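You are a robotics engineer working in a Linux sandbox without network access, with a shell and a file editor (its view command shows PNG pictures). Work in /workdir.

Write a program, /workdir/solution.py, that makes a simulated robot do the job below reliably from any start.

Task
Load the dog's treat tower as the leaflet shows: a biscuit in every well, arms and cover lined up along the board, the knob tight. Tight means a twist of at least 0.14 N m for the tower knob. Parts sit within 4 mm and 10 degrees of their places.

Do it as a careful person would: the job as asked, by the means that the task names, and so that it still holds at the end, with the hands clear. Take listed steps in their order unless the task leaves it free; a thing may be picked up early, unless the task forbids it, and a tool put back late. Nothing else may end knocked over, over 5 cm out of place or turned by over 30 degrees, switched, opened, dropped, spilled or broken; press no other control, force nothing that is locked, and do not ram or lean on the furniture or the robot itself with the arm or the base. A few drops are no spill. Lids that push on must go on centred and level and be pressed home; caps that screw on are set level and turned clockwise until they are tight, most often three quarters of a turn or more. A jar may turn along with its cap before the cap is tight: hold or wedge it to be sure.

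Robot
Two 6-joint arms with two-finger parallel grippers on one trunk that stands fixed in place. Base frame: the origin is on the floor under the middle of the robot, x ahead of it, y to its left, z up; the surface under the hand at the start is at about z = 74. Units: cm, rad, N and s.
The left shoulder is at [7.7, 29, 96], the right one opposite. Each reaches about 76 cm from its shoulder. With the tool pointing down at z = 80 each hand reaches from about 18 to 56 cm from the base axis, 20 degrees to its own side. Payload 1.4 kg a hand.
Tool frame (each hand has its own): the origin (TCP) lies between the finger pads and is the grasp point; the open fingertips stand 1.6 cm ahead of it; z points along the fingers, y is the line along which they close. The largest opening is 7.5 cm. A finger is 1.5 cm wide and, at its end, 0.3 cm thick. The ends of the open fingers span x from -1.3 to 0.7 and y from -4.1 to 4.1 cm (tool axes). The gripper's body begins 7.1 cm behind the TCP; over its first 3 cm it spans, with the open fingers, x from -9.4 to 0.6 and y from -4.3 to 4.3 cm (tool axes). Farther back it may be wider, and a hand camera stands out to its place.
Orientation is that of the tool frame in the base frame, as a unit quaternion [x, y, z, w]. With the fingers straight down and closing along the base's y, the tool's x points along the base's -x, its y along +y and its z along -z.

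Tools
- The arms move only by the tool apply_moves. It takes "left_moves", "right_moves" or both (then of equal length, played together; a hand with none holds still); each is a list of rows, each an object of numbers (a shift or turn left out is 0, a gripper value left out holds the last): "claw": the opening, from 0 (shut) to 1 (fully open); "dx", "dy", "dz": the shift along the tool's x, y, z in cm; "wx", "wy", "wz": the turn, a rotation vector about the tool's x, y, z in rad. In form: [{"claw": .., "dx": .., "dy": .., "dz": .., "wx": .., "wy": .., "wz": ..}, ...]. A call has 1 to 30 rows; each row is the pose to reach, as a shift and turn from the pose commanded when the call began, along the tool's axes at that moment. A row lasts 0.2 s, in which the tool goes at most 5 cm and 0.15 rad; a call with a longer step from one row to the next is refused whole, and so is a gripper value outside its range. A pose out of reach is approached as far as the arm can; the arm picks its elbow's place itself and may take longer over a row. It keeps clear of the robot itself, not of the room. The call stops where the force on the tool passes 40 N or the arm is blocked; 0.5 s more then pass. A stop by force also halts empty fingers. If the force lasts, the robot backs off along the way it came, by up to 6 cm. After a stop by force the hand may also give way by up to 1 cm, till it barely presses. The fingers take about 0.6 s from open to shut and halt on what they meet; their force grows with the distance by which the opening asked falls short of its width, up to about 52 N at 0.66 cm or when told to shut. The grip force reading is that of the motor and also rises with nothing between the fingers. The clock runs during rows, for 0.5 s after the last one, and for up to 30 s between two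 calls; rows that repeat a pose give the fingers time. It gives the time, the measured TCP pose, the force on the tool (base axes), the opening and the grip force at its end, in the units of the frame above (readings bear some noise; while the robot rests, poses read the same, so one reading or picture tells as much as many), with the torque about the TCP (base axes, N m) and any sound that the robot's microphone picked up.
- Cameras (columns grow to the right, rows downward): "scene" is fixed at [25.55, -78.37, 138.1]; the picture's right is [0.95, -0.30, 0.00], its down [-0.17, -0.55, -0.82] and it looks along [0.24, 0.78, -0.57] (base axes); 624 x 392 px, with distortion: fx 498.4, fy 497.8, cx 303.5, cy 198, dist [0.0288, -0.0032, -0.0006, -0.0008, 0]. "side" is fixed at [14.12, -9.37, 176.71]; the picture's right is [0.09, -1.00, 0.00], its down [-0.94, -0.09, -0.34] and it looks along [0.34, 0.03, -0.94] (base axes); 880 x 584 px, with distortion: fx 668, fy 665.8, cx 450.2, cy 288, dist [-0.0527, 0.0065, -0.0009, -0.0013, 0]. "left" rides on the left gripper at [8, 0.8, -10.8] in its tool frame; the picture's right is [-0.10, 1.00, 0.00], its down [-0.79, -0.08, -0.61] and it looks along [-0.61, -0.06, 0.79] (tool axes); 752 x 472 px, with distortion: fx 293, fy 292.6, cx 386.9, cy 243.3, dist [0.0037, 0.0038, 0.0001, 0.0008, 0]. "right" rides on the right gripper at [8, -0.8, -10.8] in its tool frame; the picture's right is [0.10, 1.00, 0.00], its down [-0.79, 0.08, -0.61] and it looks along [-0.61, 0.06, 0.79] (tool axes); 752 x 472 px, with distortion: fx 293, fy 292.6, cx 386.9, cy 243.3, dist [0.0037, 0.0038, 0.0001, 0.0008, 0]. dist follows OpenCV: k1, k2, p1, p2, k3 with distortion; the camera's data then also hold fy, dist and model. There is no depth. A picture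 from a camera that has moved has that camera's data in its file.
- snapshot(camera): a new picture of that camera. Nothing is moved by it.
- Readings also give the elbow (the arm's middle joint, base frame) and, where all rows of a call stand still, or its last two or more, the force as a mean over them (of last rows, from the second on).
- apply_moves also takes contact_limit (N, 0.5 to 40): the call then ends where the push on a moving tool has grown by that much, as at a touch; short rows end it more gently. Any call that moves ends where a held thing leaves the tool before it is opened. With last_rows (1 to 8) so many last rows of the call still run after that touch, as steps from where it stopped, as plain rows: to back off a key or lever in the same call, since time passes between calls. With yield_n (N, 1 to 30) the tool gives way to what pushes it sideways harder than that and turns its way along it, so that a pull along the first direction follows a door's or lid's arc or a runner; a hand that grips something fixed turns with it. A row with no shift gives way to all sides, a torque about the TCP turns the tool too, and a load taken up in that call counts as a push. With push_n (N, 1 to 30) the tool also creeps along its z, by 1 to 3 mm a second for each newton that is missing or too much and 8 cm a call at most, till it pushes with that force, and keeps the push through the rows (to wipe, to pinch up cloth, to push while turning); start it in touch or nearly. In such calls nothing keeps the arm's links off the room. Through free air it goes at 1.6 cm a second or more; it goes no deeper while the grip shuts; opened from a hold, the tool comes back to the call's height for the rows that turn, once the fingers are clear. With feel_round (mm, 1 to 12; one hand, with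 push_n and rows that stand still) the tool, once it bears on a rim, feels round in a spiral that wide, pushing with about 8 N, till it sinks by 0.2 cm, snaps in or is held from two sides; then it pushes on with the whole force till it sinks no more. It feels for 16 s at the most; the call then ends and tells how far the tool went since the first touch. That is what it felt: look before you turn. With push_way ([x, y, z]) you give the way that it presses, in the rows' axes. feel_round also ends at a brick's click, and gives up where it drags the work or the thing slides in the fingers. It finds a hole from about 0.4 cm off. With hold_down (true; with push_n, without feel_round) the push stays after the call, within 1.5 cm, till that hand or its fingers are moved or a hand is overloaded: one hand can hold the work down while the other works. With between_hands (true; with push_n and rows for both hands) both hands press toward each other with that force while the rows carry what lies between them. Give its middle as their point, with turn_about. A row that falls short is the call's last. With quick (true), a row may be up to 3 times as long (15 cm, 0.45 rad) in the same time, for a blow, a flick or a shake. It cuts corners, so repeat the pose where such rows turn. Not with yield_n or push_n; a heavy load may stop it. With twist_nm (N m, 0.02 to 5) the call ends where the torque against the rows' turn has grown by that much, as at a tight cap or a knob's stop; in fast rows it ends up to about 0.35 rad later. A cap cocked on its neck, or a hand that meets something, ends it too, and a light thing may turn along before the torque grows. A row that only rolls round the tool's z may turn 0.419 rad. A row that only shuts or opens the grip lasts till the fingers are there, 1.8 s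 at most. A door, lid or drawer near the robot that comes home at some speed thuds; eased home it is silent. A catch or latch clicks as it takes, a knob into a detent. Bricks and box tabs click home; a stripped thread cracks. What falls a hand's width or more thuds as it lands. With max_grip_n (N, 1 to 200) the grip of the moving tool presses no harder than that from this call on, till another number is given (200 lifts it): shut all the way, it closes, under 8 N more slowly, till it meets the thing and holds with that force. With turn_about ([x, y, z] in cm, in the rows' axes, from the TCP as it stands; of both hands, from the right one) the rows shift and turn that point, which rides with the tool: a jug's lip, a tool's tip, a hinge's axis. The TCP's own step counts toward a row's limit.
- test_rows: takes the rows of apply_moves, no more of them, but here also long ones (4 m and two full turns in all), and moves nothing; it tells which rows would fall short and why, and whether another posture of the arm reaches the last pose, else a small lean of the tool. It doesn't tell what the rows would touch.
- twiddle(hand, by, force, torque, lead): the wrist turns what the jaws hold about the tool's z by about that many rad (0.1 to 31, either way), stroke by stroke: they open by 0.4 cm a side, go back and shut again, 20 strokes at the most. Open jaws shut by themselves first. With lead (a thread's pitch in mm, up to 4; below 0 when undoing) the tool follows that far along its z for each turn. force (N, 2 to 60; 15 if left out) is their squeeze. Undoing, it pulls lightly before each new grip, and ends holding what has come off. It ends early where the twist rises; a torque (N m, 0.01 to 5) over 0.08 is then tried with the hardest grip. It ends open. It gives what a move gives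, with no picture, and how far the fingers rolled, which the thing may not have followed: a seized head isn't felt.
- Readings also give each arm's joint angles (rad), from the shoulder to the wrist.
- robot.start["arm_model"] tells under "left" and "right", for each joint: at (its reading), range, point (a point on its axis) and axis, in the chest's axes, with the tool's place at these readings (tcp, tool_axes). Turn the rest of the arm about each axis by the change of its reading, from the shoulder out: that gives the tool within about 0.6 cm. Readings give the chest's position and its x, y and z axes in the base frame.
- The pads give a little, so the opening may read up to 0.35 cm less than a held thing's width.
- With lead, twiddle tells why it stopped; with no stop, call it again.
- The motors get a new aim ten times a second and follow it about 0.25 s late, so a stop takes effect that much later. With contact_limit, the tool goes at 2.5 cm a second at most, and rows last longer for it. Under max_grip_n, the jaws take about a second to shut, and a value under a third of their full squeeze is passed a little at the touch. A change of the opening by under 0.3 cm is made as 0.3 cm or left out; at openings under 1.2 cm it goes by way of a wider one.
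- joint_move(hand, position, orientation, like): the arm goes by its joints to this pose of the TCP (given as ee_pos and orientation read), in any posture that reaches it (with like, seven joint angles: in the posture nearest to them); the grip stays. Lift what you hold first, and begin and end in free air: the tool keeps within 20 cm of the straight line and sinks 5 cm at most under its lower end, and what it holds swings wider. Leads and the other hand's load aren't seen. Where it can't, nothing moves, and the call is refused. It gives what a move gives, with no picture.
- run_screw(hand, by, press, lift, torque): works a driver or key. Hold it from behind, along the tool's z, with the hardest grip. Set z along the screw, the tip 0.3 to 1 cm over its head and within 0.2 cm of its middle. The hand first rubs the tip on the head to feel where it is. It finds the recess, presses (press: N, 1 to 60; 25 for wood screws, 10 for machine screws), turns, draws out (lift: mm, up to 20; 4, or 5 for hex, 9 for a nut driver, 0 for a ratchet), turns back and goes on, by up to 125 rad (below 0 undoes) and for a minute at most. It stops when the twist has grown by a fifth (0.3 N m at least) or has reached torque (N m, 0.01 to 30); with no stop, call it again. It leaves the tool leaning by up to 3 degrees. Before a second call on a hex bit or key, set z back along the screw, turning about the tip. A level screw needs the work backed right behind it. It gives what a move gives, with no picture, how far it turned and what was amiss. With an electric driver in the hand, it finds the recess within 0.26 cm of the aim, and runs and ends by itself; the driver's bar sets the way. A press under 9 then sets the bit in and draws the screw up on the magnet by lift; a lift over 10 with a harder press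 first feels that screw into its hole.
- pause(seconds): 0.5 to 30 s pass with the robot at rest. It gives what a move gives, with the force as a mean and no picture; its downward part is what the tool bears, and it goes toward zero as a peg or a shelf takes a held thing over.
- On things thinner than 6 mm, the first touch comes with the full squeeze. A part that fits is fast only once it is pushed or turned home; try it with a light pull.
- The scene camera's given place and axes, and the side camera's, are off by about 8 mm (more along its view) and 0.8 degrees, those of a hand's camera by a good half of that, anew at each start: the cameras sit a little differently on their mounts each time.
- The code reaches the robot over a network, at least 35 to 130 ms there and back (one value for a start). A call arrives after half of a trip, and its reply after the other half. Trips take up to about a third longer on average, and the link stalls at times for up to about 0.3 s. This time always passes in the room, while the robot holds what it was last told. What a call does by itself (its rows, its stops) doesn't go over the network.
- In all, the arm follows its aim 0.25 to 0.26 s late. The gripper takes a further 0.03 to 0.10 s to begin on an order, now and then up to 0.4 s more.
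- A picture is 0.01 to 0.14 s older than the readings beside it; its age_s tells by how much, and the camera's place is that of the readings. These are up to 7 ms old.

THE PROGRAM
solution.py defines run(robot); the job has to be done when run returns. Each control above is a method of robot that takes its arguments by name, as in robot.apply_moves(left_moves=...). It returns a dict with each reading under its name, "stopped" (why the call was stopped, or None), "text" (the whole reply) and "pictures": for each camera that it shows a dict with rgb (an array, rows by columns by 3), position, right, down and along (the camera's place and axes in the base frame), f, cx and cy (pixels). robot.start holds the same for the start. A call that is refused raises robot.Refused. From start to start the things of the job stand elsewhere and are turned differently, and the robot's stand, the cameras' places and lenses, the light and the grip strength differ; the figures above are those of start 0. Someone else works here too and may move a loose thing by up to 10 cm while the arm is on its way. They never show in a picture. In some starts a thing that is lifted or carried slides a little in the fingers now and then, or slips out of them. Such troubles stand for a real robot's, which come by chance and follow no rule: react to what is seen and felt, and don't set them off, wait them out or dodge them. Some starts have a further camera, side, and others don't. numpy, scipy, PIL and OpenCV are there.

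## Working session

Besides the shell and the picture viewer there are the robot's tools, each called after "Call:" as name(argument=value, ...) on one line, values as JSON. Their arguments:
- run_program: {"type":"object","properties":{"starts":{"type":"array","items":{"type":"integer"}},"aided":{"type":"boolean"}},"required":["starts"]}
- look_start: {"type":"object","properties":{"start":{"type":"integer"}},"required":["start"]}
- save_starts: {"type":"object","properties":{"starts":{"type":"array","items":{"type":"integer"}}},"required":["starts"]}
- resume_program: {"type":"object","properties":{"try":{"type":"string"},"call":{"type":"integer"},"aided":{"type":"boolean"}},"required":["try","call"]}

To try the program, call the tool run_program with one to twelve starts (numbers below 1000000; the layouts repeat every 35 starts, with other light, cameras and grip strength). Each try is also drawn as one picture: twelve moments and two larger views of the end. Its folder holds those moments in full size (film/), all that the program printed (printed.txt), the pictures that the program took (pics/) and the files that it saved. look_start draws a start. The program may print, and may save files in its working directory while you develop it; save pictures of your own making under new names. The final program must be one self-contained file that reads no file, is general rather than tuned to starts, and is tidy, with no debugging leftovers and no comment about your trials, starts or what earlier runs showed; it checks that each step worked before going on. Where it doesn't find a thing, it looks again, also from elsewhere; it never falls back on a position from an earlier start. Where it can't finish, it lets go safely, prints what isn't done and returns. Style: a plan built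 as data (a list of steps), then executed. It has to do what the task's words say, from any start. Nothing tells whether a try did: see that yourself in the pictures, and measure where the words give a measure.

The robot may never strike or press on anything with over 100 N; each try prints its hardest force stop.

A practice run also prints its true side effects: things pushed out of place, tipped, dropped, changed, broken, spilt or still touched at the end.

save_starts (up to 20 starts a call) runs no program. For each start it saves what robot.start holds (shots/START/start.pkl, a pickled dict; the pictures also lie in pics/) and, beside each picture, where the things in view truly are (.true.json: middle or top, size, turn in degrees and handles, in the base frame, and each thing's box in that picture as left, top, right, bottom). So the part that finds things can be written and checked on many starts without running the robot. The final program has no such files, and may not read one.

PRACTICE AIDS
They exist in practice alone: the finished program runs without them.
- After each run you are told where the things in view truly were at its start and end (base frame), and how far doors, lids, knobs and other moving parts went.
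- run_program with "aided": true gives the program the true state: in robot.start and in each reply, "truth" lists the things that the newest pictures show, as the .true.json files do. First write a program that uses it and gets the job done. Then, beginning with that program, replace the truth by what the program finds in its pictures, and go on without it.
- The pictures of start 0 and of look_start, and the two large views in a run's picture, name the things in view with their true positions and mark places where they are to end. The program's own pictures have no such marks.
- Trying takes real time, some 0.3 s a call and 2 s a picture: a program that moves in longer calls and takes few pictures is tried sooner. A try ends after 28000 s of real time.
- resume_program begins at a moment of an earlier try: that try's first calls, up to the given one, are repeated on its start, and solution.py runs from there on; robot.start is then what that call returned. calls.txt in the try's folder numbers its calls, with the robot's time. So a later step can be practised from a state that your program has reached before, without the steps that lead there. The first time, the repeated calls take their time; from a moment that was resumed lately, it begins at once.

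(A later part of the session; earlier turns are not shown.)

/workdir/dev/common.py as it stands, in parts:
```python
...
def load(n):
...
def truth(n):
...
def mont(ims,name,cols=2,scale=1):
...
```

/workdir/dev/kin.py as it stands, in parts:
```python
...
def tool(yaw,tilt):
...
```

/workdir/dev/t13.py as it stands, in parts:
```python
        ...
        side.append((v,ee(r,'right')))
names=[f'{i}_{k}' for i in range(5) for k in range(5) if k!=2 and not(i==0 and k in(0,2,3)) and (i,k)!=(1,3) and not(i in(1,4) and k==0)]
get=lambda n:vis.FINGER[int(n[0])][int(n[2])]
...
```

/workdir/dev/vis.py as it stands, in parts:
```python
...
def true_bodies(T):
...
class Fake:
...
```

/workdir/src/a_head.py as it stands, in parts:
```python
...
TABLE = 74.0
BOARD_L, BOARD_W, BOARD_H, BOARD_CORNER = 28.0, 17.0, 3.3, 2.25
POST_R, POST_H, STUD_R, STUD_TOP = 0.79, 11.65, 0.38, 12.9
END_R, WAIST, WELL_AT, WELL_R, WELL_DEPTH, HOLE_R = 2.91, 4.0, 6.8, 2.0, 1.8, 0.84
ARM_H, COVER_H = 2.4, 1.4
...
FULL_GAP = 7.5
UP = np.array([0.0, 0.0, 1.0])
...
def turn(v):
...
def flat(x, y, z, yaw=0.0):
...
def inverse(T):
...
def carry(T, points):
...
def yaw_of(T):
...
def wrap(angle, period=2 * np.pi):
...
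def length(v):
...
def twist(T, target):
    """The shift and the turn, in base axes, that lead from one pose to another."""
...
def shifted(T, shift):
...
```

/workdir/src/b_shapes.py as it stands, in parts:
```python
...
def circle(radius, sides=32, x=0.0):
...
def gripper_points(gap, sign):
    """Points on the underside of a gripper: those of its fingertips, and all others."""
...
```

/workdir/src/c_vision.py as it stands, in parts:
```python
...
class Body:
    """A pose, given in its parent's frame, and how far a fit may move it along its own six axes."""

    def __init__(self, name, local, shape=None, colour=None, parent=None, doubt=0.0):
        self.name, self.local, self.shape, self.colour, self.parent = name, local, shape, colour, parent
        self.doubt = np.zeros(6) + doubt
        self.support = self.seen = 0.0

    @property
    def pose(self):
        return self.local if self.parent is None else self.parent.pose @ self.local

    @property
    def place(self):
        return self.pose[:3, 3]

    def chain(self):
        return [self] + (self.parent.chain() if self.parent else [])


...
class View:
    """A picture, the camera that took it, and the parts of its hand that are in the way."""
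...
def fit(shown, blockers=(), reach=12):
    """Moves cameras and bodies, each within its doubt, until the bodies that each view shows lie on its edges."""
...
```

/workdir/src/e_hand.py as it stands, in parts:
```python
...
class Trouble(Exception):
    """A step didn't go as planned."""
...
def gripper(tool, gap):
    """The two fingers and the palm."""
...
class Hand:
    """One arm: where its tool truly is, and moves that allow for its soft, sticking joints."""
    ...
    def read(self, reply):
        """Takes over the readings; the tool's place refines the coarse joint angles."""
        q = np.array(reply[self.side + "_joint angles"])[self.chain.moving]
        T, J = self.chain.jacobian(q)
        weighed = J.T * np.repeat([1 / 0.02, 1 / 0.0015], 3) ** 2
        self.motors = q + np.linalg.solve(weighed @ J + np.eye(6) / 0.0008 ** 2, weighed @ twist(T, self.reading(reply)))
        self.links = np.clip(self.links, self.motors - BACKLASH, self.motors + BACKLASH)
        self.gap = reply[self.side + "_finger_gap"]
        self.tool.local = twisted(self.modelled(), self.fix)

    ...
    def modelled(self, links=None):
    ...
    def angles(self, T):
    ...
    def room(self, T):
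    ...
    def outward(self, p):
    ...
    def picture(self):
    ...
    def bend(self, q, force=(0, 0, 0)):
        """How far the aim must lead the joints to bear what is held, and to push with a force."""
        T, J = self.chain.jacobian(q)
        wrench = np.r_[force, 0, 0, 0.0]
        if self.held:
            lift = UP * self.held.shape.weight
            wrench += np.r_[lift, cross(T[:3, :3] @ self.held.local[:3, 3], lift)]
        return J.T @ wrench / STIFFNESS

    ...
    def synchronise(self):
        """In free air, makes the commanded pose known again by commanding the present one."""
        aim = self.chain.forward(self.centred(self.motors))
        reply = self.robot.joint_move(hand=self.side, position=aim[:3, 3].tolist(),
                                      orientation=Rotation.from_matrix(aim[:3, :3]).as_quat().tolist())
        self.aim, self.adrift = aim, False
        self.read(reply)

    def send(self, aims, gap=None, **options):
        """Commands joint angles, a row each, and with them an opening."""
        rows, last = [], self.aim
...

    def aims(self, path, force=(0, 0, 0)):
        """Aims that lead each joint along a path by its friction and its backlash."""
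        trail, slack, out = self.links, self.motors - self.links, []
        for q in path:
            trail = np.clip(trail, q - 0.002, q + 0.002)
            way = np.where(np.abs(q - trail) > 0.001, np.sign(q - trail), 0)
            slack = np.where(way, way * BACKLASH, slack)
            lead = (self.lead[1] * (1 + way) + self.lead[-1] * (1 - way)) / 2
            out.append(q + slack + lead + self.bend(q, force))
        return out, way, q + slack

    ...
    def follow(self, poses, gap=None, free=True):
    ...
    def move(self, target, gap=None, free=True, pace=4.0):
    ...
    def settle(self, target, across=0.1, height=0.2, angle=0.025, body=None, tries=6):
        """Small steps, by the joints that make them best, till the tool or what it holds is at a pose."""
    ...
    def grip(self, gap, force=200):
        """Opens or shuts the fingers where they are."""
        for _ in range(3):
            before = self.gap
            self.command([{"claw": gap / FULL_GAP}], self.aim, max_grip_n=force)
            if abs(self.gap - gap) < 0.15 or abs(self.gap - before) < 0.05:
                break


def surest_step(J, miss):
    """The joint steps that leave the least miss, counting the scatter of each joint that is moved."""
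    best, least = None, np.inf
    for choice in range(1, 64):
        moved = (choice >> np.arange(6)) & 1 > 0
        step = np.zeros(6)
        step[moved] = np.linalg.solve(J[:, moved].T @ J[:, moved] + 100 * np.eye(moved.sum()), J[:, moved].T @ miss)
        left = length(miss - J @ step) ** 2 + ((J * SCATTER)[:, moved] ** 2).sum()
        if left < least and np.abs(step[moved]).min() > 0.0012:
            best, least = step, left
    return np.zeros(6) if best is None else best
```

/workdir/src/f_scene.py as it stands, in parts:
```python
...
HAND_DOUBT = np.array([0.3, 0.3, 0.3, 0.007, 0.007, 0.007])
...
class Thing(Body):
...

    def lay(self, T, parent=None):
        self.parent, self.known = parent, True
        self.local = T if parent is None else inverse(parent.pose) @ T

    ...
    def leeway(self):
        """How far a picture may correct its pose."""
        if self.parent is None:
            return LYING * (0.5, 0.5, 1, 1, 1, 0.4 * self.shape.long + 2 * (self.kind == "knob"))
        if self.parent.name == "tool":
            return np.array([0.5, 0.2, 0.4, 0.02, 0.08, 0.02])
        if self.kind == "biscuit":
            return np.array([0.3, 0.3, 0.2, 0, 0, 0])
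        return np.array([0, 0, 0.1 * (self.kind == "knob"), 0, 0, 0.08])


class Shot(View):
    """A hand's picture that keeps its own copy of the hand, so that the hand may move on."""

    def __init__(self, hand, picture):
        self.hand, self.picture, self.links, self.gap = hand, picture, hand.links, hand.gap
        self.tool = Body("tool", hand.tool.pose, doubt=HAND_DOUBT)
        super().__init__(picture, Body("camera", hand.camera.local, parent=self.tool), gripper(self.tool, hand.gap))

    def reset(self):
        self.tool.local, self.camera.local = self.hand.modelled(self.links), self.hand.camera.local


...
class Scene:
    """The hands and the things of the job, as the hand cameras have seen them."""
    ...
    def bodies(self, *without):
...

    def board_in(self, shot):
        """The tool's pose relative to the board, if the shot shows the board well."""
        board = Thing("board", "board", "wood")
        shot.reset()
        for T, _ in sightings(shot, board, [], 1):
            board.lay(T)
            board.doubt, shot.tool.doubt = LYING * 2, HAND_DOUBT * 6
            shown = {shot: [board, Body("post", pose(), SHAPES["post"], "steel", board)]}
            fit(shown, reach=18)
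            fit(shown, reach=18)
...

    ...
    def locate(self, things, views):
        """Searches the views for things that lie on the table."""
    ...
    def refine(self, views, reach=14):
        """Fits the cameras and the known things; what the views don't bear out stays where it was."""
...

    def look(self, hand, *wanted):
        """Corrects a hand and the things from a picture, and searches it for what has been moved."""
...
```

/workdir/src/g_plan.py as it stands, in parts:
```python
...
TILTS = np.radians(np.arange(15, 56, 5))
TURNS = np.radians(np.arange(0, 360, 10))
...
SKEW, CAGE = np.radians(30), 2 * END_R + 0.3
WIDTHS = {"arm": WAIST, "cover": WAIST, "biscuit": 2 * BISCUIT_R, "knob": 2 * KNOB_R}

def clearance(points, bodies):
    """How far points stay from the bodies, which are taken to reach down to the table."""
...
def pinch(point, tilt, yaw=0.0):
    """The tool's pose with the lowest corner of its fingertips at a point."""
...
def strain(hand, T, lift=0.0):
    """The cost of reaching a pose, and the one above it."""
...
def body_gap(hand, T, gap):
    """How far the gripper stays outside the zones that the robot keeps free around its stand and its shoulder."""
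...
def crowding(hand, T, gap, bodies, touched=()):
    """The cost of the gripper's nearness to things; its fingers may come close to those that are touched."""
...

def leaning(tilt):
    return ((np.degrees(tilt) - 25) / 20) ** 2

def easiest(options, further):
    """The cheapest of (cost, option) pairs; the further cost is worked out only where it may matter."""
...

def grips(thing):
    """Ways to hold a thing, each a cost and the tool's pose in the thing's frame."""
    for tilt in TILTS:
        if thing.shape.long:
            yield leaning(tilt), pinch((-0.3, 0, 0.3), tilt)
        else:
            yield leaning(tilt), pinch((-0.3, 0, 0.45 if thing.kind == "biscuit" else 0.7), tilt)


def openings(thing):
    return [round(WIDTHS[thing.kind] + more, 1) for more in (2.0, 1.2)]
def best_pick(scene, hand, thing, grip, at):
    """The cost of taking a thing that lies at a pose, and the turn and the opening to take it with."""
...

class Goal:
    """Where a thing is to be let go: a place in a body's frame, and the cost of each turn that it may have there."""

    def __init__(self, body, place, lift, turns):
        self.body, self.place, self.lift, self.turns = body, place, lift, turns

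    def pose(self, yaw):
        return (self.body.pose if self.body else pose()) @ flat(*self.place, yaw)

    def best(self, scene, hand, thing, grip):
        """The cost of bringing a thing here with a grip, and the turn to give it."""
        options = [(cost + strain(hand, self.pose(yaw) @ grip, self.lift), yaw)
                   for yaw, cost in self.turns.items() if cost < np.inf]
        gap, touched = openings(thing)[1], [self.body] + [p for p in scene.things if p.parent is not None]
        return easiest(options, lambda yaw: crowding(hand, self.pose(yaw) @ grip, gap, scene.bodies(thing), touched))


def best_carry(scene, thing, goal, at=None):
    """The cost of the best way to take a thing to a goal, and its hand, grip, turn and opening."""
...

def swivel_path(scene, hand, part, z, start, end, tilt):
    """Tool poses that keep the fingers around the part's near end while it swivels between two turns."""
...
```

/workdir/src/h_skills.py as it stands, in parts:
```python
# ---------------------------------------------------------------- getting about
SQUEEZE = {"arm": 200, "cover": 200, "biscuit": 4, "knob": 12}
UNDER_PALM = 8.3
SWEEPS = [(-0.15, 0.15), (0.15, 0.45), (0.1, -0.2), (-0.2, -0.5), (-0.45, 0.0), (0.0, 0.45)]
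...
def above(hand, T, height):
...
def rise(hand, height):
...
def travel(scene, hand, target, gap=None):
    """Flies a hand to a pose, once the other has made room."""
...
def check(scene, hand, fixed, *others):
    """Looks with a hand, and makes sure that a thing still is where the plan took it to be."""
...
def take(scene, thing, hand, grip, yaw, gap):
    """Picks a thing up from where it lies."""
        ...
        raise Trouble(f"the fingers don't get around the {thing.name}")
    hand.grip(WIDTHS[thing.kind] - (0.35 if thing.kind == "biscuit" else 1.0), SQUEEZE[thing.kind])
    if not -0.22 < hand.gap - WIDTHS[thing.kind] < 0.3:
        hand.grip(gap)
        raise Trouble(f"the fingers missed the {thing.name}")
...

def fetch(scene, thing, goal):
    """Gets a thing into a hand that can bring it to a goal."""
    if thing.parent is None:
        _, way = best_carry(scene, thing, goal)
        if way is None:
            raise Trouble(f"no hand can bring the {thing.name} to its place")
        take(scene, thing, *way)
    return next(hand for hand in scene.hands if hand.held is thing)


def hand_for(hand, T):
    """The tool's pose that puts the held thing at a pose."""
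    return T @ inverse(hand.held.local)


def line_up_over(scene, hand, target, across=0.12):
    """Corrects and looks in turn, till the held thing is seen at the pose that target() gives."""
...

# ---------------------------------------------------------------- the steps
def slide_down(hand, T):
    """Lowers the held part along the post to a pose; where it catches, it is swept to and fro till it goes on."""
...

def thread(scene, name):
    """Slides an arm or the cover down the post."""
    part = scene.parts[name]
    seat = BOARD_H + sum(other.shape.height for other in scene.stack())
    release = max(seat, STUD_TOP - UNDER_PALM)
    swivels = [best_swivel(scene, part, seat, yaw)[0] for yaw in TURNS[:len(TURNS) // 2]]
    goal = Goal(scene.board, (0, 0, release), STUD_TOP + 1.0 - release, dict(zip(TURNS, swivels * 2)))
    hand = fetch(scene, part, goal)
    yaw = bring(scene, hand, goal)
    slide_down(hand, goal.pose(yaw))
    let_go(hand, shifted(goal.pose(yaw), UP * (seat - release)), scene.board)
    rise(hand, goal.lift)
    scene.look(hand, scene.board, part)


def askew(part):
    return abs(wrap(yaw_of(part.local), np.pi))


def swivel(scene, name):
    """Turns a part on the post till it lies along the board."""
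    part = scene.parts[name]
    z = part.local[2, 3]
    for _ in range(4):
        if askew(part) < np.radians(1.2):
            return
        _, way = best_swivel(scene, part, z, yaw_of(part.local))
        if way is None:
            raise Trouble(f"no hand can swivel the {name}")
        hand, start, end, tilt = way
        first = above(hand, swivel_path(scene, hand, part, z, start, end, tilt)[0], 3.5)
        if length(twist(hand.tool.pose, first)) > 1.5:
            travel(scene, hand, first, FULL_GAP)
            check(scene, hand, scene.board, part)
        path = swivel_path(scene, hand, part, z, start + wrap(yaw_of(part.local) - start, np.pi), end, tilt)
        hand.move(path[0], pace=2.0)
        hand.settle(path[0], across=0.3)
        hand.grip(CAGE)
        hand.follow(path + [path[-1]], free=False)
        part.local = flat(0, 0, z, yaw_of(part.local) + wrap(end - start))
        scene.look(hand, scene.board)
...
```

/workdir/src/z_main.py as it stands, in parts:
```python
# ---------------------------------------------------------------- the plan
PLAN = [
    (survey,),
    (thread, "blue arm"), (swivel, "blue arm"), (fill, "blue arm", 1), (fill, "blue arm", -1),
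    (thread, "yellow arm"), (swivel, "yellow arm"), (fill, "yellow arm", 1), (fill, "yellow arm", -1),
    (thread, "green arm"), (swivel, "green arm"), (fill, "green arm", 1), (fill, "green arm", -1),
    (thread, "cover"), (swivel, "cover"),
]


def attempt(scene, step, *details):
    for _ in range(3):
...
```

```bash
cd /workdir && cp -r src src_old3 && python3 - <<'E'
def sub(p,old,new):
    s=open(p).read(); assert s.count(old)==1,(p,old,s.count(old)); open(p,'w').write(s.replace(old,new))
def cut(p,a,b,new):
    s=open(p).read(); i=s.index(a); j=s.index(b,i) if b else len(s); open(p,'w').write(s[:i]+new+s[j:])
# hand
p='src/e_hand.py'
sub(p,'''        self.gap = reply[self.side + "_finger_gap"]
''','''        self.gap, self.squeeze = reply[self.side + "_finger_gap"], reply[self.side + "_grip_force"]
''')
sub(p,'''        self.read(reply)
        if "out of reach" in reply["text"]:''','''        self.read(reply)
        if self.held and "left the tool" in (reply["stopped"] or ""):
            self.lose()
        if "out of reach" in reply["text"]:''')
sub(p,'''    def aims(self, path''','''    def lose(self):
        """Notes that the held thing is gone, and has to be looked for."""
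        thing, self.held = self.held, None
        thing.local, thing.parent, thing.known = flat(*thing.place[:2], TABLE, yaw_of(thing.pose)), None, False

    def aims(self, path''')
sub(p,'''

def surest_step(''','''
    def grip_lightly(self, width):
        """Shuts the fingers by steps that end almost at rest, till they just feel a brittle thing."""
        for gap in width - np.array([0.03, 0.07, 0.1, 0.13]):
            for wider in (0.7, 0.31, 0.0):
                self.grip(gap + wider)
            if self.squeeze > 0.6:
                break


def surest_step(''')
# scene
p='src/f_scene.py'
sub(p,'''        if self.parent.name == "tool":
            return np.array([0.5, 0.2, 0.4, 0.02, 0.08, 0.02])''','''        if self.held:
            return np.array([0.5, 0.2, 0.4, 0.02, 0.08 if self.shape.long else 0.02, 0.02])''')
sub(p,'''    def lay(self, T, parent=None):''','''    @property
    def held(self):
        return self.parent is not None and self.parent.name == "tool"

    def lay(self, T, parent=None):''')
sub(p,'''

class Shot(View):''','''
    def guesses(self):
        """Where else it may be, after a slide in the fingers or a turn on the post."""
        if self.held:
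            return [self.local @ pose((x, 0, z), turn([0, pitch, 0])) for x in (-1, 0, 1) for z in (0, -0.6)
                    for pitch in (-0.3, -0.15, 0, 0.15, 0.3)]
        return [self.local @ flat(0, 0, 0, yaw) for yaw in np.radians(np.arange(0, 180, 10)) if self.shape.long]


class Shot(View):''')
cut(p,'    def look(self, hand',None,'''    def reconsider(self, thing, view):
        """Tries other poses for a thing that is held or on the post, and keeps the one that fits best."""
        best, most = thing.local, thing.support + 0.05
        doubts = {node: node.doubt for node in thing.chain()[1:] + view.camera.chain()}
        for node in doubts:
            node.doubt = np.zeros(6)
        for thing.local in thing.guesses():
            fit({view: [thing]}, self.bodies(thing), reach=17)
            if thing.support > most and thing.seen > 8:
                best, most = thing.local, thing.support
        thing.local = best
        for node, doubt in doubts.items():
            node.doubt = doubt

    def look(self, hand, *wanted):
        """Corrects a hand and the things from a picture, and searches it for what has been moved."""
        view = View(hand.picture(), hand.camera, gripper(hand.tool, hand.gap))
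        start, hand.tool.doubt = hand.tool.local, HAND_DOUBT
        self.refine([view], 17)
        odd = [thing for thing in self.things if thing.parent is None and (
            thing in wanted and not (thing.known and thing.support > 0.55)
            or thing.known and thing.seen > 12 and thing.support < 0.25)]
        if odd:
            hand.tool.local = start
            for thing in odd:
                local, support = thing.local, thing.support * thing.known
                self.locate([thing], [view])
                if support > max(0.35, thing.support * thing.known):
                    thing.lay(local)
            self.refine([view], 17)
        for thing in wanted:
            if thing.parent and self.board.known and thing.support < 0.42 and thing.seen > 8:
                self.reconsider(thing, view)
                self.refine([view], 17)
        hand.tool.doubt = np.zeros(6)
        hand.fix = twist(hand.modelled(), hand.tool.pose)
        for thing in wanted:
            if not thing.known or thing.support < 0.3:
                raise Trouble(f"the {thing.name} isn't where it was")
''')
# plan
p='src/g_plan.py'
cut(p,'def leaning(','def easiest(','''def leaning(tilt, liked):
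    return ((np.degrees(tilt) - liked) / 20) ** 2


''')
cut(p,'def grips(','def openings(','''def grips(thing):
    """Ways to hold a thing, each a cost and the tool's pose in the thing's frame."""
    height, liked = HOLDS[thing.kind]
    return [(leaning(tilt, liked), pinch((-0.3, 0, height), tilt)) for tilt in TILTS]


''')
sub(p,'''WIDTHS = {''','''# For each kind of thing: the fingertips' height above its foot, and the tilt (degrees) that suits it.
HOLDS = {"arm": (0.3, 25), "cover": (0.3, 25), "biscuit": (0.35, 42), "knob": (0.7, 30)}
WIDTHS = {''')
cut(p,'class Goal:','def best_carry(','''class Goal:
    """Where a thing may be let go: poses in a body's frame (or the base's), each with its cost."""

    def __init__(self, body, lift, options):
        self.body, self.lift, self.options = body, lift, options

    def pose(self, local):
        return self.body.pose @ local if self.body else local

    def best(self, scene, hand, thing, grip):
        """The cost of bringing a thing here with a grip, and the pose to give it."""
        options = [(cost + strain(hand, self.pose(T) @ grip, self.lift), T) for cost, T in self.options]
        gap, touched = openings(thing)[1], [self.body] + [p for p in scene.things if p.parent is not None]
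        return easiest(options, lambda T: crowding(hand, self.pose(T) @ grip, gap, scene.bodies(thing), touched))


''')
cut(p,'def swivel_path(',None,'''def free_spots(scene, thing, goal=None):
    """Bare places on the table, each with the cost of taking the thing from there on to a goal."""
    rim = np.vstack([solid.corners[::4] for solid in thing.shape.solids]) * (1, 1, 0)
    spots = [flat(x, y, TABLE, yaw) for x in range(30, 56, 5) for y in range(-30, 31, 5)
             for yaw in (TURNS[:18:3] if thing.shape.long else [0])]
    spots = [T for T in spots if carry(T, rim)[:, 0].min() > 24 and clearance(carry(T, rim), scene.bodies(thing)) > 2.0]
    costs = [best_carry(scene, thing, goal, T)[0] if goal else 0.0 for T in spots]
    turns = TURNS[::18] if thing.shape.long else TURNS[::2]
    return Goal(None, 3.0, [(cost, T @ flat(0, 0, 0, yaw)) for cost, T in zip(costs, spots) if cost < np.inf
                            for yaw in turns])


def askew(part):
    return wrap(yaw_of(part.local), np.pi)


class Sweep:
    """The fingers' way along with a part's near end, around the post: behind that end to push it, or else around it."""

    def __init__(self, scene, hand, height, start, end, tilt, pushing):
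        self.scene, self.hand, self.height, self.start, self.end, self.tilt = scene, hand, height, start, end, tilt
        self.way = np.sign(end - start) * pushing
        self.gap = 0.0 if pushing else FULL_GAP

    def pose(self, yaw, back=0.0):
        T = self.scene.board.pose @ flat(0, 0, self.height, yaw)
        centre = carry(T, (-WELL_AT, 0, 0))
        toward = yaw_of(T) + np.clip(wrap(self.hand.outward(centre) - yaw_of(T)), -SKEW, SKEW)
        return pinch(carry(flat(*centre, toward), (-0.35 - back, self.way * (END_R + 0.45), 0)), self.tilt, toward)

    def entry(self):
        """Where the fingers come down, clear of the part."""
        return self.pose(self.start - 0.2 * self.way, 0.0 if self.way else END_R)

    def path(self):
        return [self.pose(yaw) for yaw in np.linspace(self.start, self.end, int(abs(self.end - self.start) / 0.09) + 2)]


def best_sweep(scene, height, yaw, pushed=None):
    """The cost of the best way to bring what lies at a turn in line, and that way."""
    sweeps = [Sweep(scene, hand, height, start, end, tilt, pushed is not None)
              for hand in scene.hands for end in (0, np.pi) for tilt in TILTS[1:]
              for start in (end + wrap(yaw - end), end + wrap(yaw + np.pi - end)) if abs(start - end) < 2.2]
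    options = [(leaning(s.tilt, 42) + 0.5 * abs(s.start - s.end)
                + max(strain(s.hand, T, 3.0) for T in (s.entry(), s.pose(s.start), s.pose(s.end))), s) for s in sweeps]
    touched = [thing for thing in scene.things if thing.parent is not None] + [scene.board]

    def further(s):
        landing = crowding(s.hand, s.entry(), s.gap, scene.bodies(), [scene.board, pushed] if pushed else touched)
        return max(landing, *(crowding(s.hand, T, s.gap, scene.bodies(), touched) for T in s.path()[::-4]))

    return easiest(options, further)
''')
# skills
p='src/h_skills.py'
sub(p,'''SQUEEZE = {"arm": 200, "cover": 200, "biscuit": 4, "knob": 12}
''','')
sub(p,'''    hand.grip(WIDTHS[thing.kind] - (0.35 if thing.kind == "biscuit" else 1.0), SQUEEZE[thing.kind])
    if not -0.22 < hand.gap - WIDTHS[thing.kind] < 0.3:
''','''    if thing.kind == "biscuit":
        hand.grip_lightly(WIDTHS[thing.kind])
    else:
        hand.grip(WIDTHS[thing.kind] - 1.0)
    if not (-0.22 < hand.gap - WIDTHS[thing.kind] < 0.3 and hand.squeeze > 0.6):
''')
cut(p,'def fetch(','def hand_for(','''def fetch(scene, thing, goal):
    """Gets a thing into a hand that can bring it to a goal, if need be by way of a free spot on the table."""
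    for _ in range(5):
        hand = next((hand for hand in scene.hands if hand.held is thing), None)
        if hand and goal.best(scene, hand, thing, inverse(thing.local))[0] < np.inf:
            return hand
        if hand:
            set_down(scene, hand, free_spots(scene, thing, goal))
        elif way := best_carry(scene, thing, goal)[1] or best_carry(scene, thing, free_spots(scene, thing, goal))[1]:
            take(scene, thing, *way)
        else:
            break
    raise Trouble(f"no hand can bring the {thing.name} to its place")


''')
cut(p,'def line_up_over(','# ---------------------------------------------------------------- the steps','''def hover(scene, hand, goal):
    """Carries the held thing to above a goal; returns the pose that it is to have there, in the goal's frame."""
    _, local = goal.best(scene, hand, hand.held, inverse(hand.held.local))
    if local is None:
        raise Trouble(f"the {hand.side} hand doesn't reach a place for the {hand.held.name}")
    travel(scene, hand, above(hand, hand_for(hand, goal.pose(local)), goal.lift + 2.5))
    return local


def steer(scene, hand, target, across=0.12):
    """Corrects and looks in turn, till the held thing is seen at the pose that target() gives."""
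    angle = 0.012 if hand.held.shape.long else 0.025
    for _ in range(5):
        if length(twist(hand.held.pose, target())[:3]) > 0.6:
            hand.move(hand_for(hand, target()), pace=2.0)
        hand.settle(target(), across=0.8 * across, angle=angle, body=hand.held)
        check(scene, hand, scene.board, hand.held)
        miss = twist(hand.held.pose, target())
        if length(miss[:2]) < 1.5 * across and length(miss[3:5]) < 1.7 * angle and abs(miss[2]) < 0.35:
            return
    if length(miss[:2]) > 0.35:
        raise Trouble(f"the {hand.held.name} doesn't come to rest over its place")


def bring(scene, hand, goal, across=0.12):
    """Brings the held thing exactly above its goal; returns the pose that it is to have there."""
    local = hover(scene, hand, goal)
    check(scene, hand, scene.board, hand.held)
    steer(scene, hand, lambda: shifted(goal.pose(local), UP * goal.lift), across)
    return local


def let_go(hand, T, parent):
    thing, hand.held = hand.held, None
    thing.lay(T, parent)
    hand.grip(openings(thing)[1])


def set_down(scene, hand, spots):
    """Lays the held thing on the table."""
    T = hover(scene, hand, spots)
    scene.look(hand)
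    hand.move(hand_for(hand, shifted(T, 0.3 * UP)), free=False, pace=2.0)
    hand.settle(T, across=0.5, height=0.15, angle=0.04, body=hand.held)
    let_go(hand, flat(*hand.held.place[:2], TABLE, yaw_of(hand.held.pose)), None)
    rise(hand, 4.0)


''')
cut(p,'def thread(',None,'''def thread(scene, name):
    """Slides an arm or the cover down the post."""
    part = scene.parts[name]
    seat = BOARD_H + sum(other.shape.height for other in scene.stack() if other is not part)
    release = max(seat, STUD_TOP - UNDER_PALM)
    goal = Goal(scene.board, STUD_TOP + 1.0 - release,
                [(0.5 * abs(wrap(yaw, np.pi)), flat(0, 0, release, yaw)) for yaw in TURNS])
    if part.parent is not scene.board:
        hand = fetch(scene, part, goal)
        T = goal.pose(bring(scene, hand, goal))
        slide_down(hand, T)
        let_go(hand, shifted(T, UP * (seat - release)), scene.board)
        rise(hand, goal.lift)
        scene.look(hand, scene.board, part)


def come_down(scene, sweep, layers):
    """Brings the fingers down beside the parts on the post, after a look at them from above."""
    if sweep is None:
        raise Trouble("no hand can swivel the parts on the post")
    hand, turns = sweep.hand, [askew(part) for part in layers]
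    over = above(hand, sweep.entry(), TABLE + BOARD_H + 3.0 + sum(p.shape.height for p in scene.stack())
                 - TABLE - sweep.height)
    if length(twist(hand.tool.pose, over)) > 1.5:
        travel(scene, hand, over, sweep.gap)
        check(scene, hand, scene.board, *layers)
        if max(abs(wrap(askew(part) - was, np.pi)) for part, was in zip(layers, turns)) > 0.12:
            raise Trouble("the parts on the post have turned")
    hand.move(sweep.entry(), sweep.gap, pace=2.0)
    hand.settle(sweep.entry(), across=0.4, height=0.3, angle=0.04)
    return hand


def push_round(scene, part):
    """Swivels a part on the post with shut fingers till it is roughly in line."""
    z = part.local[2, 3]
    _, sweep = best_sweep(scene, max(z, BOARD_H + 0.9), askew(part), part)
    hand = come_down(scene, sweep, [part])
    hand.follow(sweep.path(), free=False)
    part.local = part.local @ flat(0, 0, 0, sweep.end - sweep.start)
    for below in scene.stack()[:scene.stack().index(part)][-1:]:
        below.local = below.local @ flat(0, 0, 0, np.clip(0.25 * (sweep.end - sweep.start), -0.16, 0.16))
    hand.move(shifted(sweep.pose(sweep.end - 0.15 * sweep.way), 5.0 * UP), free=False)
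    scene.look(hand, scene.board, *scene.stack())


def gather(scene, layers):
    """Shuts the fingers around the ends of several parts at once, and brings them in line."""
    turns = [askew(part) for part in layers]
    height = layers[0].local[2, 3] + layers[0].shape.height / 2
    _, sweep = best_sweep(scene, height, (min(turns) + max(turns)) / 2)
    hand = come_down(scene, sweep, layers)
    hand.move(sweep.pose(sweep.start), free=False, pace=1.5)
    hand.grip(CAGE)
    hand.follow(sweep.path(), free=False)
    for part in layers:
        part.local = part.local @ flat(0, 0, 0, -askew(part))
    scene.look(hand, scene.board)
    hand.settle(sweep.pose(sweep.end), across=0.08, height=0.3, angle=0.04)
    hand.grip(2 * END_R - 0.15)
    hand.grip(FULL_GAP)
    hand.move(above(hand, sweep.pose(sweep.end, END_R), sum(part.shape.height for part in layers) + 1.8), free=False)
    scene.look(hand, scene.board, *scene.stack())


def line_up(scene, within):
    """Swivels the parts on the post till they all lie along the board, within so many degrees."""
    stack = scene.stack()
    for allowed in np.radians(within + np.array([0, 0, 0, 0, 0.5, 1, 1.5, 2])):
        turns = np.array([askew(part) for part in stack])
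        if np.abs(turns).max() < allowed:
            return
        lowest = int(np.argmax(np.abs(turns) >= allowed))
        if np.ptp(turns[lowest:]) > 0.35 or np.abs(turns).max() > 0.45:
            push_round(scene, stack[np.abs(turns).argmax()])
        else:
            gather(scene, stack[max(0, lowest - (abs(turns[lowest]) > 0.09)):])
    raise Trouble("the parts on the post don't stay in line")


def well(arm, end):
    return Goal(arm, 1.5, [(0.0, flat(end * WELL_AT, 0, ARM_H, yaw)) for yaw in TURNS])


def fill(scene, name, end):
    """Lays a biscuit into one well of an arm; those that the other well can't get go first."""
    arm = scene.parts[name]
    goal, other = well(arm, end), well(arm, -end)
    loose = [b for b in scene.biscuits if b.held] or [b for b in scene.biscuits if b.known and b.parent is None]
    if not loose:
        raise Trouble("no biscuit is to be seen")
    biscuit = loose[0] if len(loose) == 1 else min(
        loose, key=lambda b: min(best_carry(scene, b, goal)[0], 50) - min(best_carry(scene, b, other)[0], 12))
    hand = fetch(scene, biscuit, goal)
    local = bring(scene, hand, goal, 0.25)
    steer(scene, hand, lambda: goal.pose(local), 0.1)
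    let_go(hand, shifted(goal.pose(local), -UP * WELL_DEPTH), arm)
    rise(hand, 5.0)
    try:
        scene.look(hand, scene.board, biscuit)
    except Trouble:
        pass
''')
p='src/z_main.py'
cut(p,'PLAN = [','def attempt','''PLAN = [
    (survey,),
    (thread, "blue arm"), (line_up, 3.0), (fill, "blue arm", 1), (fill, "blue arm", -1),
    (thread, "yellow arm"), (line_up, 3.0), (fill, "yellow arm", 1), (fill, "yellow arm", -1),
    (thread, "green arm"), (line_up, 3.0), (fill, "green arm", 1), (fill, "green arm", -1),
    (thread, "cover"), (line_up, 1.5),
]


''')
sub(p,'range(3)','range(5)')
sub('src/h_skills.py','''above(hand, sweep.entry(), TABLE + BOARD_H + 3.0 + sum(p.shape.height for p in scene.stack())
                 - TABLE - sweep.height)''','''above(hand, sweep.entry(), scene.top() + 3.0 - sweep.height)''')
sub('src/h_skills.py','''    seat = BOARD_H + sum(other.shape.height for other in scene.stack() if other is not part)
''','''    seat = scene.top()
''')
sub('src/f_scene.py','''    def board_in(''','''    def top(self):
        """The height of the stack's top above the table."""
        return BOARD_H + sum(part.shape.height for part in self.stack())

    def board_in(''')
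sub('src/a_head.py','28.0, 17.0, 3.3, 2.25','28.0, 17.0, 3.25, 2.25')
E
cat > dev/kinsim.py <<'E'
# kinematic dry run: exact robot, no vision
from vis import *
import sys,vis
exec(compile(open('/workdir/src/z_main.py').read(),'z_main','exec'),vis.__dict__); PLAN=vis.PLAN
NOTE=[]
def run_(self,path,gap=None,free=True):
    if gap is not None: self.gap=gap
    for q in path:
        self.links=self.motors=q; self.tool.local=self.modelled()
        r=self.chain.room(q); ST['room']=min(ST['room'],r); ST['rows']+=1
        f,rest=(carry(self.tool.pose,p) for p in gripper_points(round(self.gap,1),self.sign))
        ST['clear']=min(ST['clear'],clearance(rest,S.bodies(self.held)))
        ST['post']=min(ST['post'],clearance(f,[S.post])); ST['body']=min(ST['body'],body_gap(self,self.tool.pose,round(self.gap,1)))
def grip_(self,gap,force=200):
    t=min(S.things[1:],key=lambda t:length(t.place-self.tool.place)); w=WIDTHS[t.kind] if length(t.place-self.tool.place)<3 else 0
    self.gap=max(gap,w-0.05); self.squeeze=5*(gap<w)
Hand.run=run_; Hand.grip=grip_; Hand.synchronise=lambda s:setattr(s,'adrift',False); Hand.settle=lambda s,*a,**k:True
Scene.look=lambda s,*a:None
def hook(name,note):
    f=getattr(vis,name)
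    def g(*a): NOTE.append(note(*a)); return f(*a)
    setattr(vis,name,g)
hook('take',lambda s,t,h,grip,*a:'%s%s%d'%(t.name[:2],h.side[0].upper(),round(np.degrees(np.arccos(-grip[2,2])))))
hook('come_down',lambda s,w,l:'(none)' if w is None else '(%s%s%d/%d)'%('p' if w.way else 'g%d'%len(l),w.hand.side[0].upper(),round(np.degrees(w.tilt)),round(np.degrees(w.end-w.start))))
hook('set_down',lambda *a:'DOWN')
for n in ('drag',):
    if hasattr(vis,n): hook(n,lambda *a,n=n:n.upper())
def setup(n,dx=0,dy=0):
    global S,ST
    S=Scene(Fake(load(n))); ST=dict(room=9,clear=9,post=9,body=9,rows=0); NOTE.clear()
    B=[b for b in true_bodies(truth(n)) if b.name!='post']
    for t in S.things:
        b=next((b for b in B if b.colour==t.colour),None)
        if b: B.remove(b); t.lay(b.pose)
    S.board.local=shifted(S.board.local,np.array([dx,dy,0])); return S
if __name__=='__main__':
  for n in map(int,sys.argv[1:]):
    setup(n); t0=time.time()
    for st in PLAN[1:]:
        try: st[0](S,*st[1:])
        except Trouble as e: NOTE.append('!! '+str(e)); break
    print(n,' '.join(NOTE),'|',' '.join('%s %.2f'%kv for kv in ST.items()),'t%.0f'%(time.time()-t0),flush=True)
E
cd dev && (python3 kinsim.py 0 3 6 19 > k1.txt 2>&1 & python3 kinsim.py 8 23 27 31 > k2.txt 2>&1; wait; cat k1.txt k2.txt)
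```

```text
0 blR45 (pR45/60) biL40 biR40 yeL45 (pL40/-40) (g2L40/5) biR40 biL40 grR45 (pR45/60) (g3L50/-5) biL40 biR40 coL45 (pL40/-40) (g3L40/5) | room 0.05 clear 1.43 post 1.21 body 4.74 rows 1215.00 t12
3 blR40 (g1R40/20) biL40 biR40 yeR40 (g2R40/10) biL40 biR40 grR35 (pR40/40) (g3L50/-5) biL40 !! no hand can bring the biscuit to its place | room 0.04 clear 0.96 post 1.21 body 3.31 rows 933.00 t20
6 blR50 (pR45/50) biL40 biL45 yeL40 (pL40/-40) (g2L40/5) biL40 biL40 !! no hand can bring the green arm to its place | room 0.07 clear 1.70 post 1.21 body 3.06 rows 618.00 t17
19 blR45 (pR40/30) biL40 biR40 yeL40 (g2L40/-10) biR40 biR40 grR35 (pR40/50) (g3R50/-5) biL40 biR40 !! no hand can bring the cover to its place | room 0.10 clear 1.38 post 1.20 body 1.77 rows 1024.00 t29
8 blR45 (pR40/50) biL45 biR40 yeL50 (pL45/-60) (g2R45/5) biR40 biL45 grR45 (pR40/50) (g3R50/-5) biL45 biR40 coL50 (pL50/-60) (g3R45/5) | room 0.15 clear 1.39 post 1.20 body 3.67 rows 1237.00 t12
23 blR45 (pR45/60) biR45 biR40 yeL25 DOWN yeR45 (pR45/60) (g2R55/-5) biR45 biR40 !! no hand can bring the green arm to its place | room 0.07 clear 1.43 post 1.21 body 4.45 rows 755.00 t45
27 blR45 (pR40/30) biL40 biR40 yeL50 (pL40/-40) (g2R40/5) biR40 biL40 !! no hand can bring the green arm to its place | room 0.17 clear 1.44 post 1.21 body 5.63 rows 704.00 t18
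31 blR45 biL40 biR40 !! no hand can bring the yellow arm to its place | room 0.20 clear 1.41 post 1.21 body 3.86 rows 296.00 t8
```

```bash
cd /workdir/dev && cat > t23.py <<'E'
from kinsim import *
import kinsim
def top(S,name):
    im=np.full((330,520,3),235,np.uint8)
    P=lambda p:np.c_[260-np.atleast_2d(p)[:,1]*4,330-np.atleast_2d(p)[:,0]*3.7-0].astype(np.int32)
    col=dict(blue=(0,0,255),green=(0,160,0),yellow=(220,180,0),white=(150,150,150),red=(255,0,0),biscuit=(120,60,0),wood=(220,170,110),steel=(0,0,0))
    for b in S.bodies():
        for s in b.shape.solids: cv2.fillConvexPoly(im,cv2.convexHull(P(carry(b.pose,s.corners))),col[b.colour])
    for h in S.hands:
        for r in (61,69): cv2.polylines(im,[P(np.c_[circle(r,90),np.zeros(90)]+h.base)],True,(100,100,100))
    cv2.putText(im,name,(5,20),0,0.7,(0,0,0),2); return im
ims=[]
for n in range(35):
    S=setup(n); out=[]
    for t in S.things[1:]:
        c=min(c+best_pick(S,h,t,g,t.pose)[0] for h in S.hands for c,g in grips(t))
        if c>5:
            h=min(S.hands,key=lambda h:length(h.base-t.place)); out.append('%s d%.0f skew%.0f c%.1f'%(t.name,length((h.base-t.place)[:2]),np.degrees(wrap(yaw_of(t.pose)-h.outward(t.place),np.pi)),c))
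    if out: print(n,'post',[round(length((h.base-S.board.place)[:2])) for h in S.hands],out)
    if any('inf' in o for o in out): ims.append(top(S,str(n)))
mont(ims,'a.png',3,1)
E
python3 t23.py
```

```text
3 post [63, 58] ['biscuit d71 skew-12 cinf']
6 post [59, 67] ['green arm d60 skew73 cinf']
19 post [59, 58] ['cover d57 skew88 cinf']
23 post [76, 63] ['green arm d70 skew-11 cinf']
27 post [66, 57] ['green arm d68 skew89 cinf']
31 post [56, 60] ['yellow arm d67 skew-57 cinf']
```

View /workdir/dev/a.png

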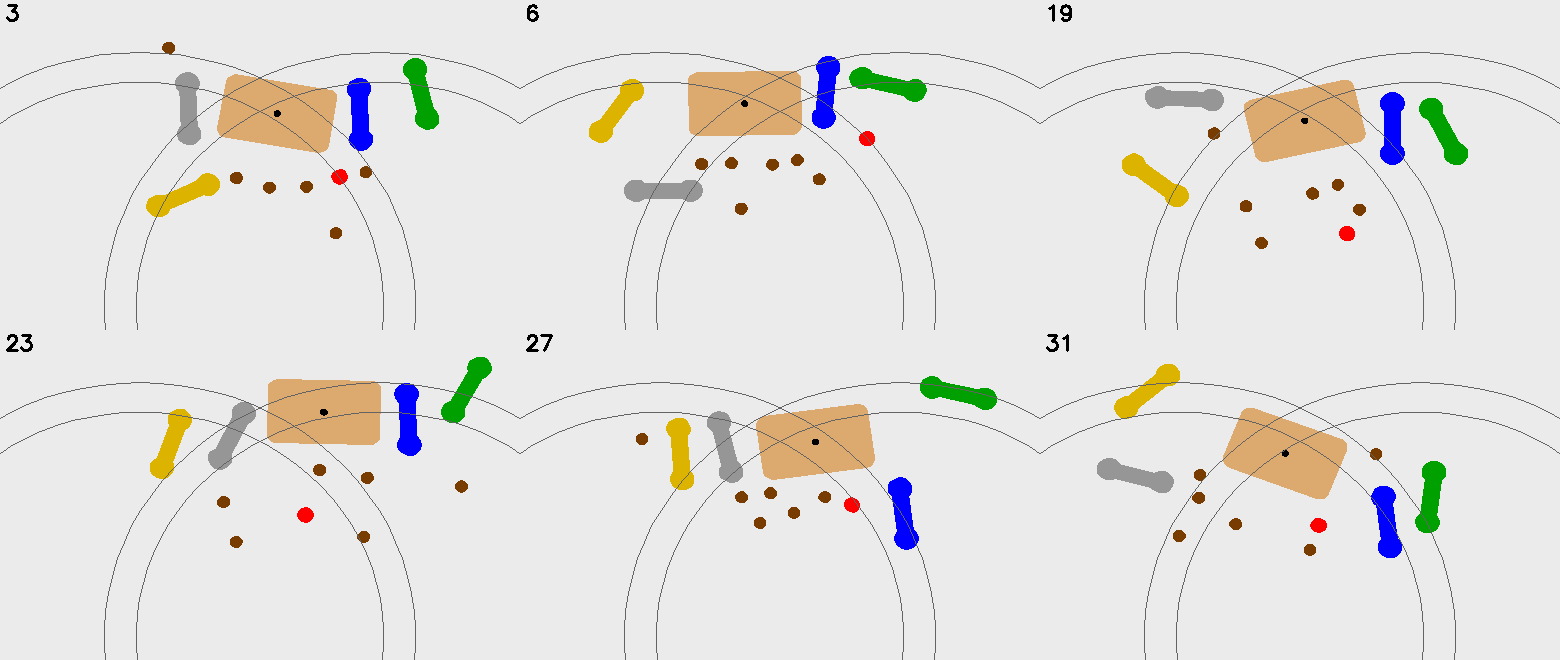

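```bash
cd /workdir/dev && cat > t24.py <<'E'
from kinsim import *
S=setup(3); h=S.hands[0]; print(h.chain.low,h.chain.high)
for z in (0.35,0.7,1.45,2.4):
  for tilt in (45,50,53,55,58,60,63,66):
    out=[]
    for lim in (0.34,0.2,0.1):
        r=max(r for r in np.arange(55,78,0.1) if (lambda q:q[2]>lim and (q<h.chain.high).all() and (q>h.chain.low).all())(h.angles(pinch((h.base[0]+r,h.base[1],74+z),np.radians(tilt)))))
        out.append(r)
    T=pinch((h.base[0]+out[0],h.base[1],74+z),np.radians(tilt)); c=carry(T,gripper_points(3.0,1)[1])[:,2].min()-74
    if c>-0.5: print(z,tilt,np.array(out),'cam %.2f'%c,h.angles(T))
b=max(S.biscuits,key=lambda b:b.place[0]); print(b.place,length((b.place-h.base)[:2]))
E
python3 t24.py
```

```text
[-2.58 -1.54  0.03 -1.54  0.03 -2.06] [3.02 2.06 3.05 1.54 3.11 2.06]
0.35 45 [68.  77.9 77.9] cam 2.81 [-0.    1.5   0.39  0.47  1.57  0.  ]
0.35 50 [69.9 77.9 77.9] cam 1.58 [-0.    1.55  0.34  0.38  1.57  0.  ]
0.35 53 [70.9 77.9 77.9] cam 0.81 [-0.    1.56  0.35  0.31  1.57  0.  ]
0.35 55 [71.5 77.9 77.9] cam 0.23 [-0.    1.56  0.38  0.25  1.57  0.  ]
0.7 45 [68.  77.9 77.9] cam 3.16 [-0.    1.49  0.39  0.48  1.57  0.  ]
0.7 50 [69.9 77.9 77.9] cam 1.93 [-0.    1.54  0.35  0.39  1.57  0.  ]
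0.7 53 [70.9 77.9 77.9] cam 1.16 [-0.    1.55  0.36  0.31  1.57  0.  ]
0.7 55 [71.5 77.9 77.9] cam 0.58 [-0.    1.55  0.39  0.25  1.57  0.  ]
0.7 58 [72.4 77.9 77.9] cam -0.29 [-0.    1.56  0.39  0.18  1.57  0.  ]
1.45 45 [68.  77.9 77.9] cam 3.91 [-0.    1.48  0.38  0.5   1.57  0.  ]
1.45 50 [69.9 77.9 77.9] cam 2.68 [-0.    1.52  0.35  0.4   1.57  0.  ]
1.45 53 [70.9 77.9 77.9] cam 1.91 [-0.    1.53  0.37  0.32  1.57  0.  ]
1.45 55 [71.6 77.9 77.9] cam 1.33 [-0.    1.55  0.34  0.29  1.57  0.  ]
1.45 58 [72.5 77.9 77.9] cam 0.46 [-0.    1.56  0.36  0.21  1.57  0.  ]
1.45 60 [73.1 77.9 77.9] cam -0.11 [-0.    1.59  0.34  0.17  1.57  0.  ]
2.4 45 [68.  77.9 77.9] cam 4.86 [-0.    1.47  0.36  0.52  1.57  0.  ]
2.4 50 [69.9 77.9 77.9] cam 3.63 [-0.    1.5   0.35  0.42  1.57  0.  ]
2.4 53 [70.9 77.9 77.9] cam 2.86 [-0.    1.5   0.38  0.33  1.57  0.  ]
2.4 55 [71.6 77.9 77.9] cam 2.28 [-0.    1.53  0.36  0.3   1.57  0.  ]
2.4 58 [72.5 77.9 77.9] cam 1.41 [-0.    1.53  0.38  0.21  1.57  0.  ]
2.4 60 [73.1 77.9 77.9] cam 0.84 [-0.    1.55  0.37  0.17  1.57  0.  ]
2.4 63 [73.9 77.9 77.9] cam -0.02 [-0.    1.57  0.38  0.09  1.57  0.  ]
[76.2 22.8 74. ] 70.56928581188845
```

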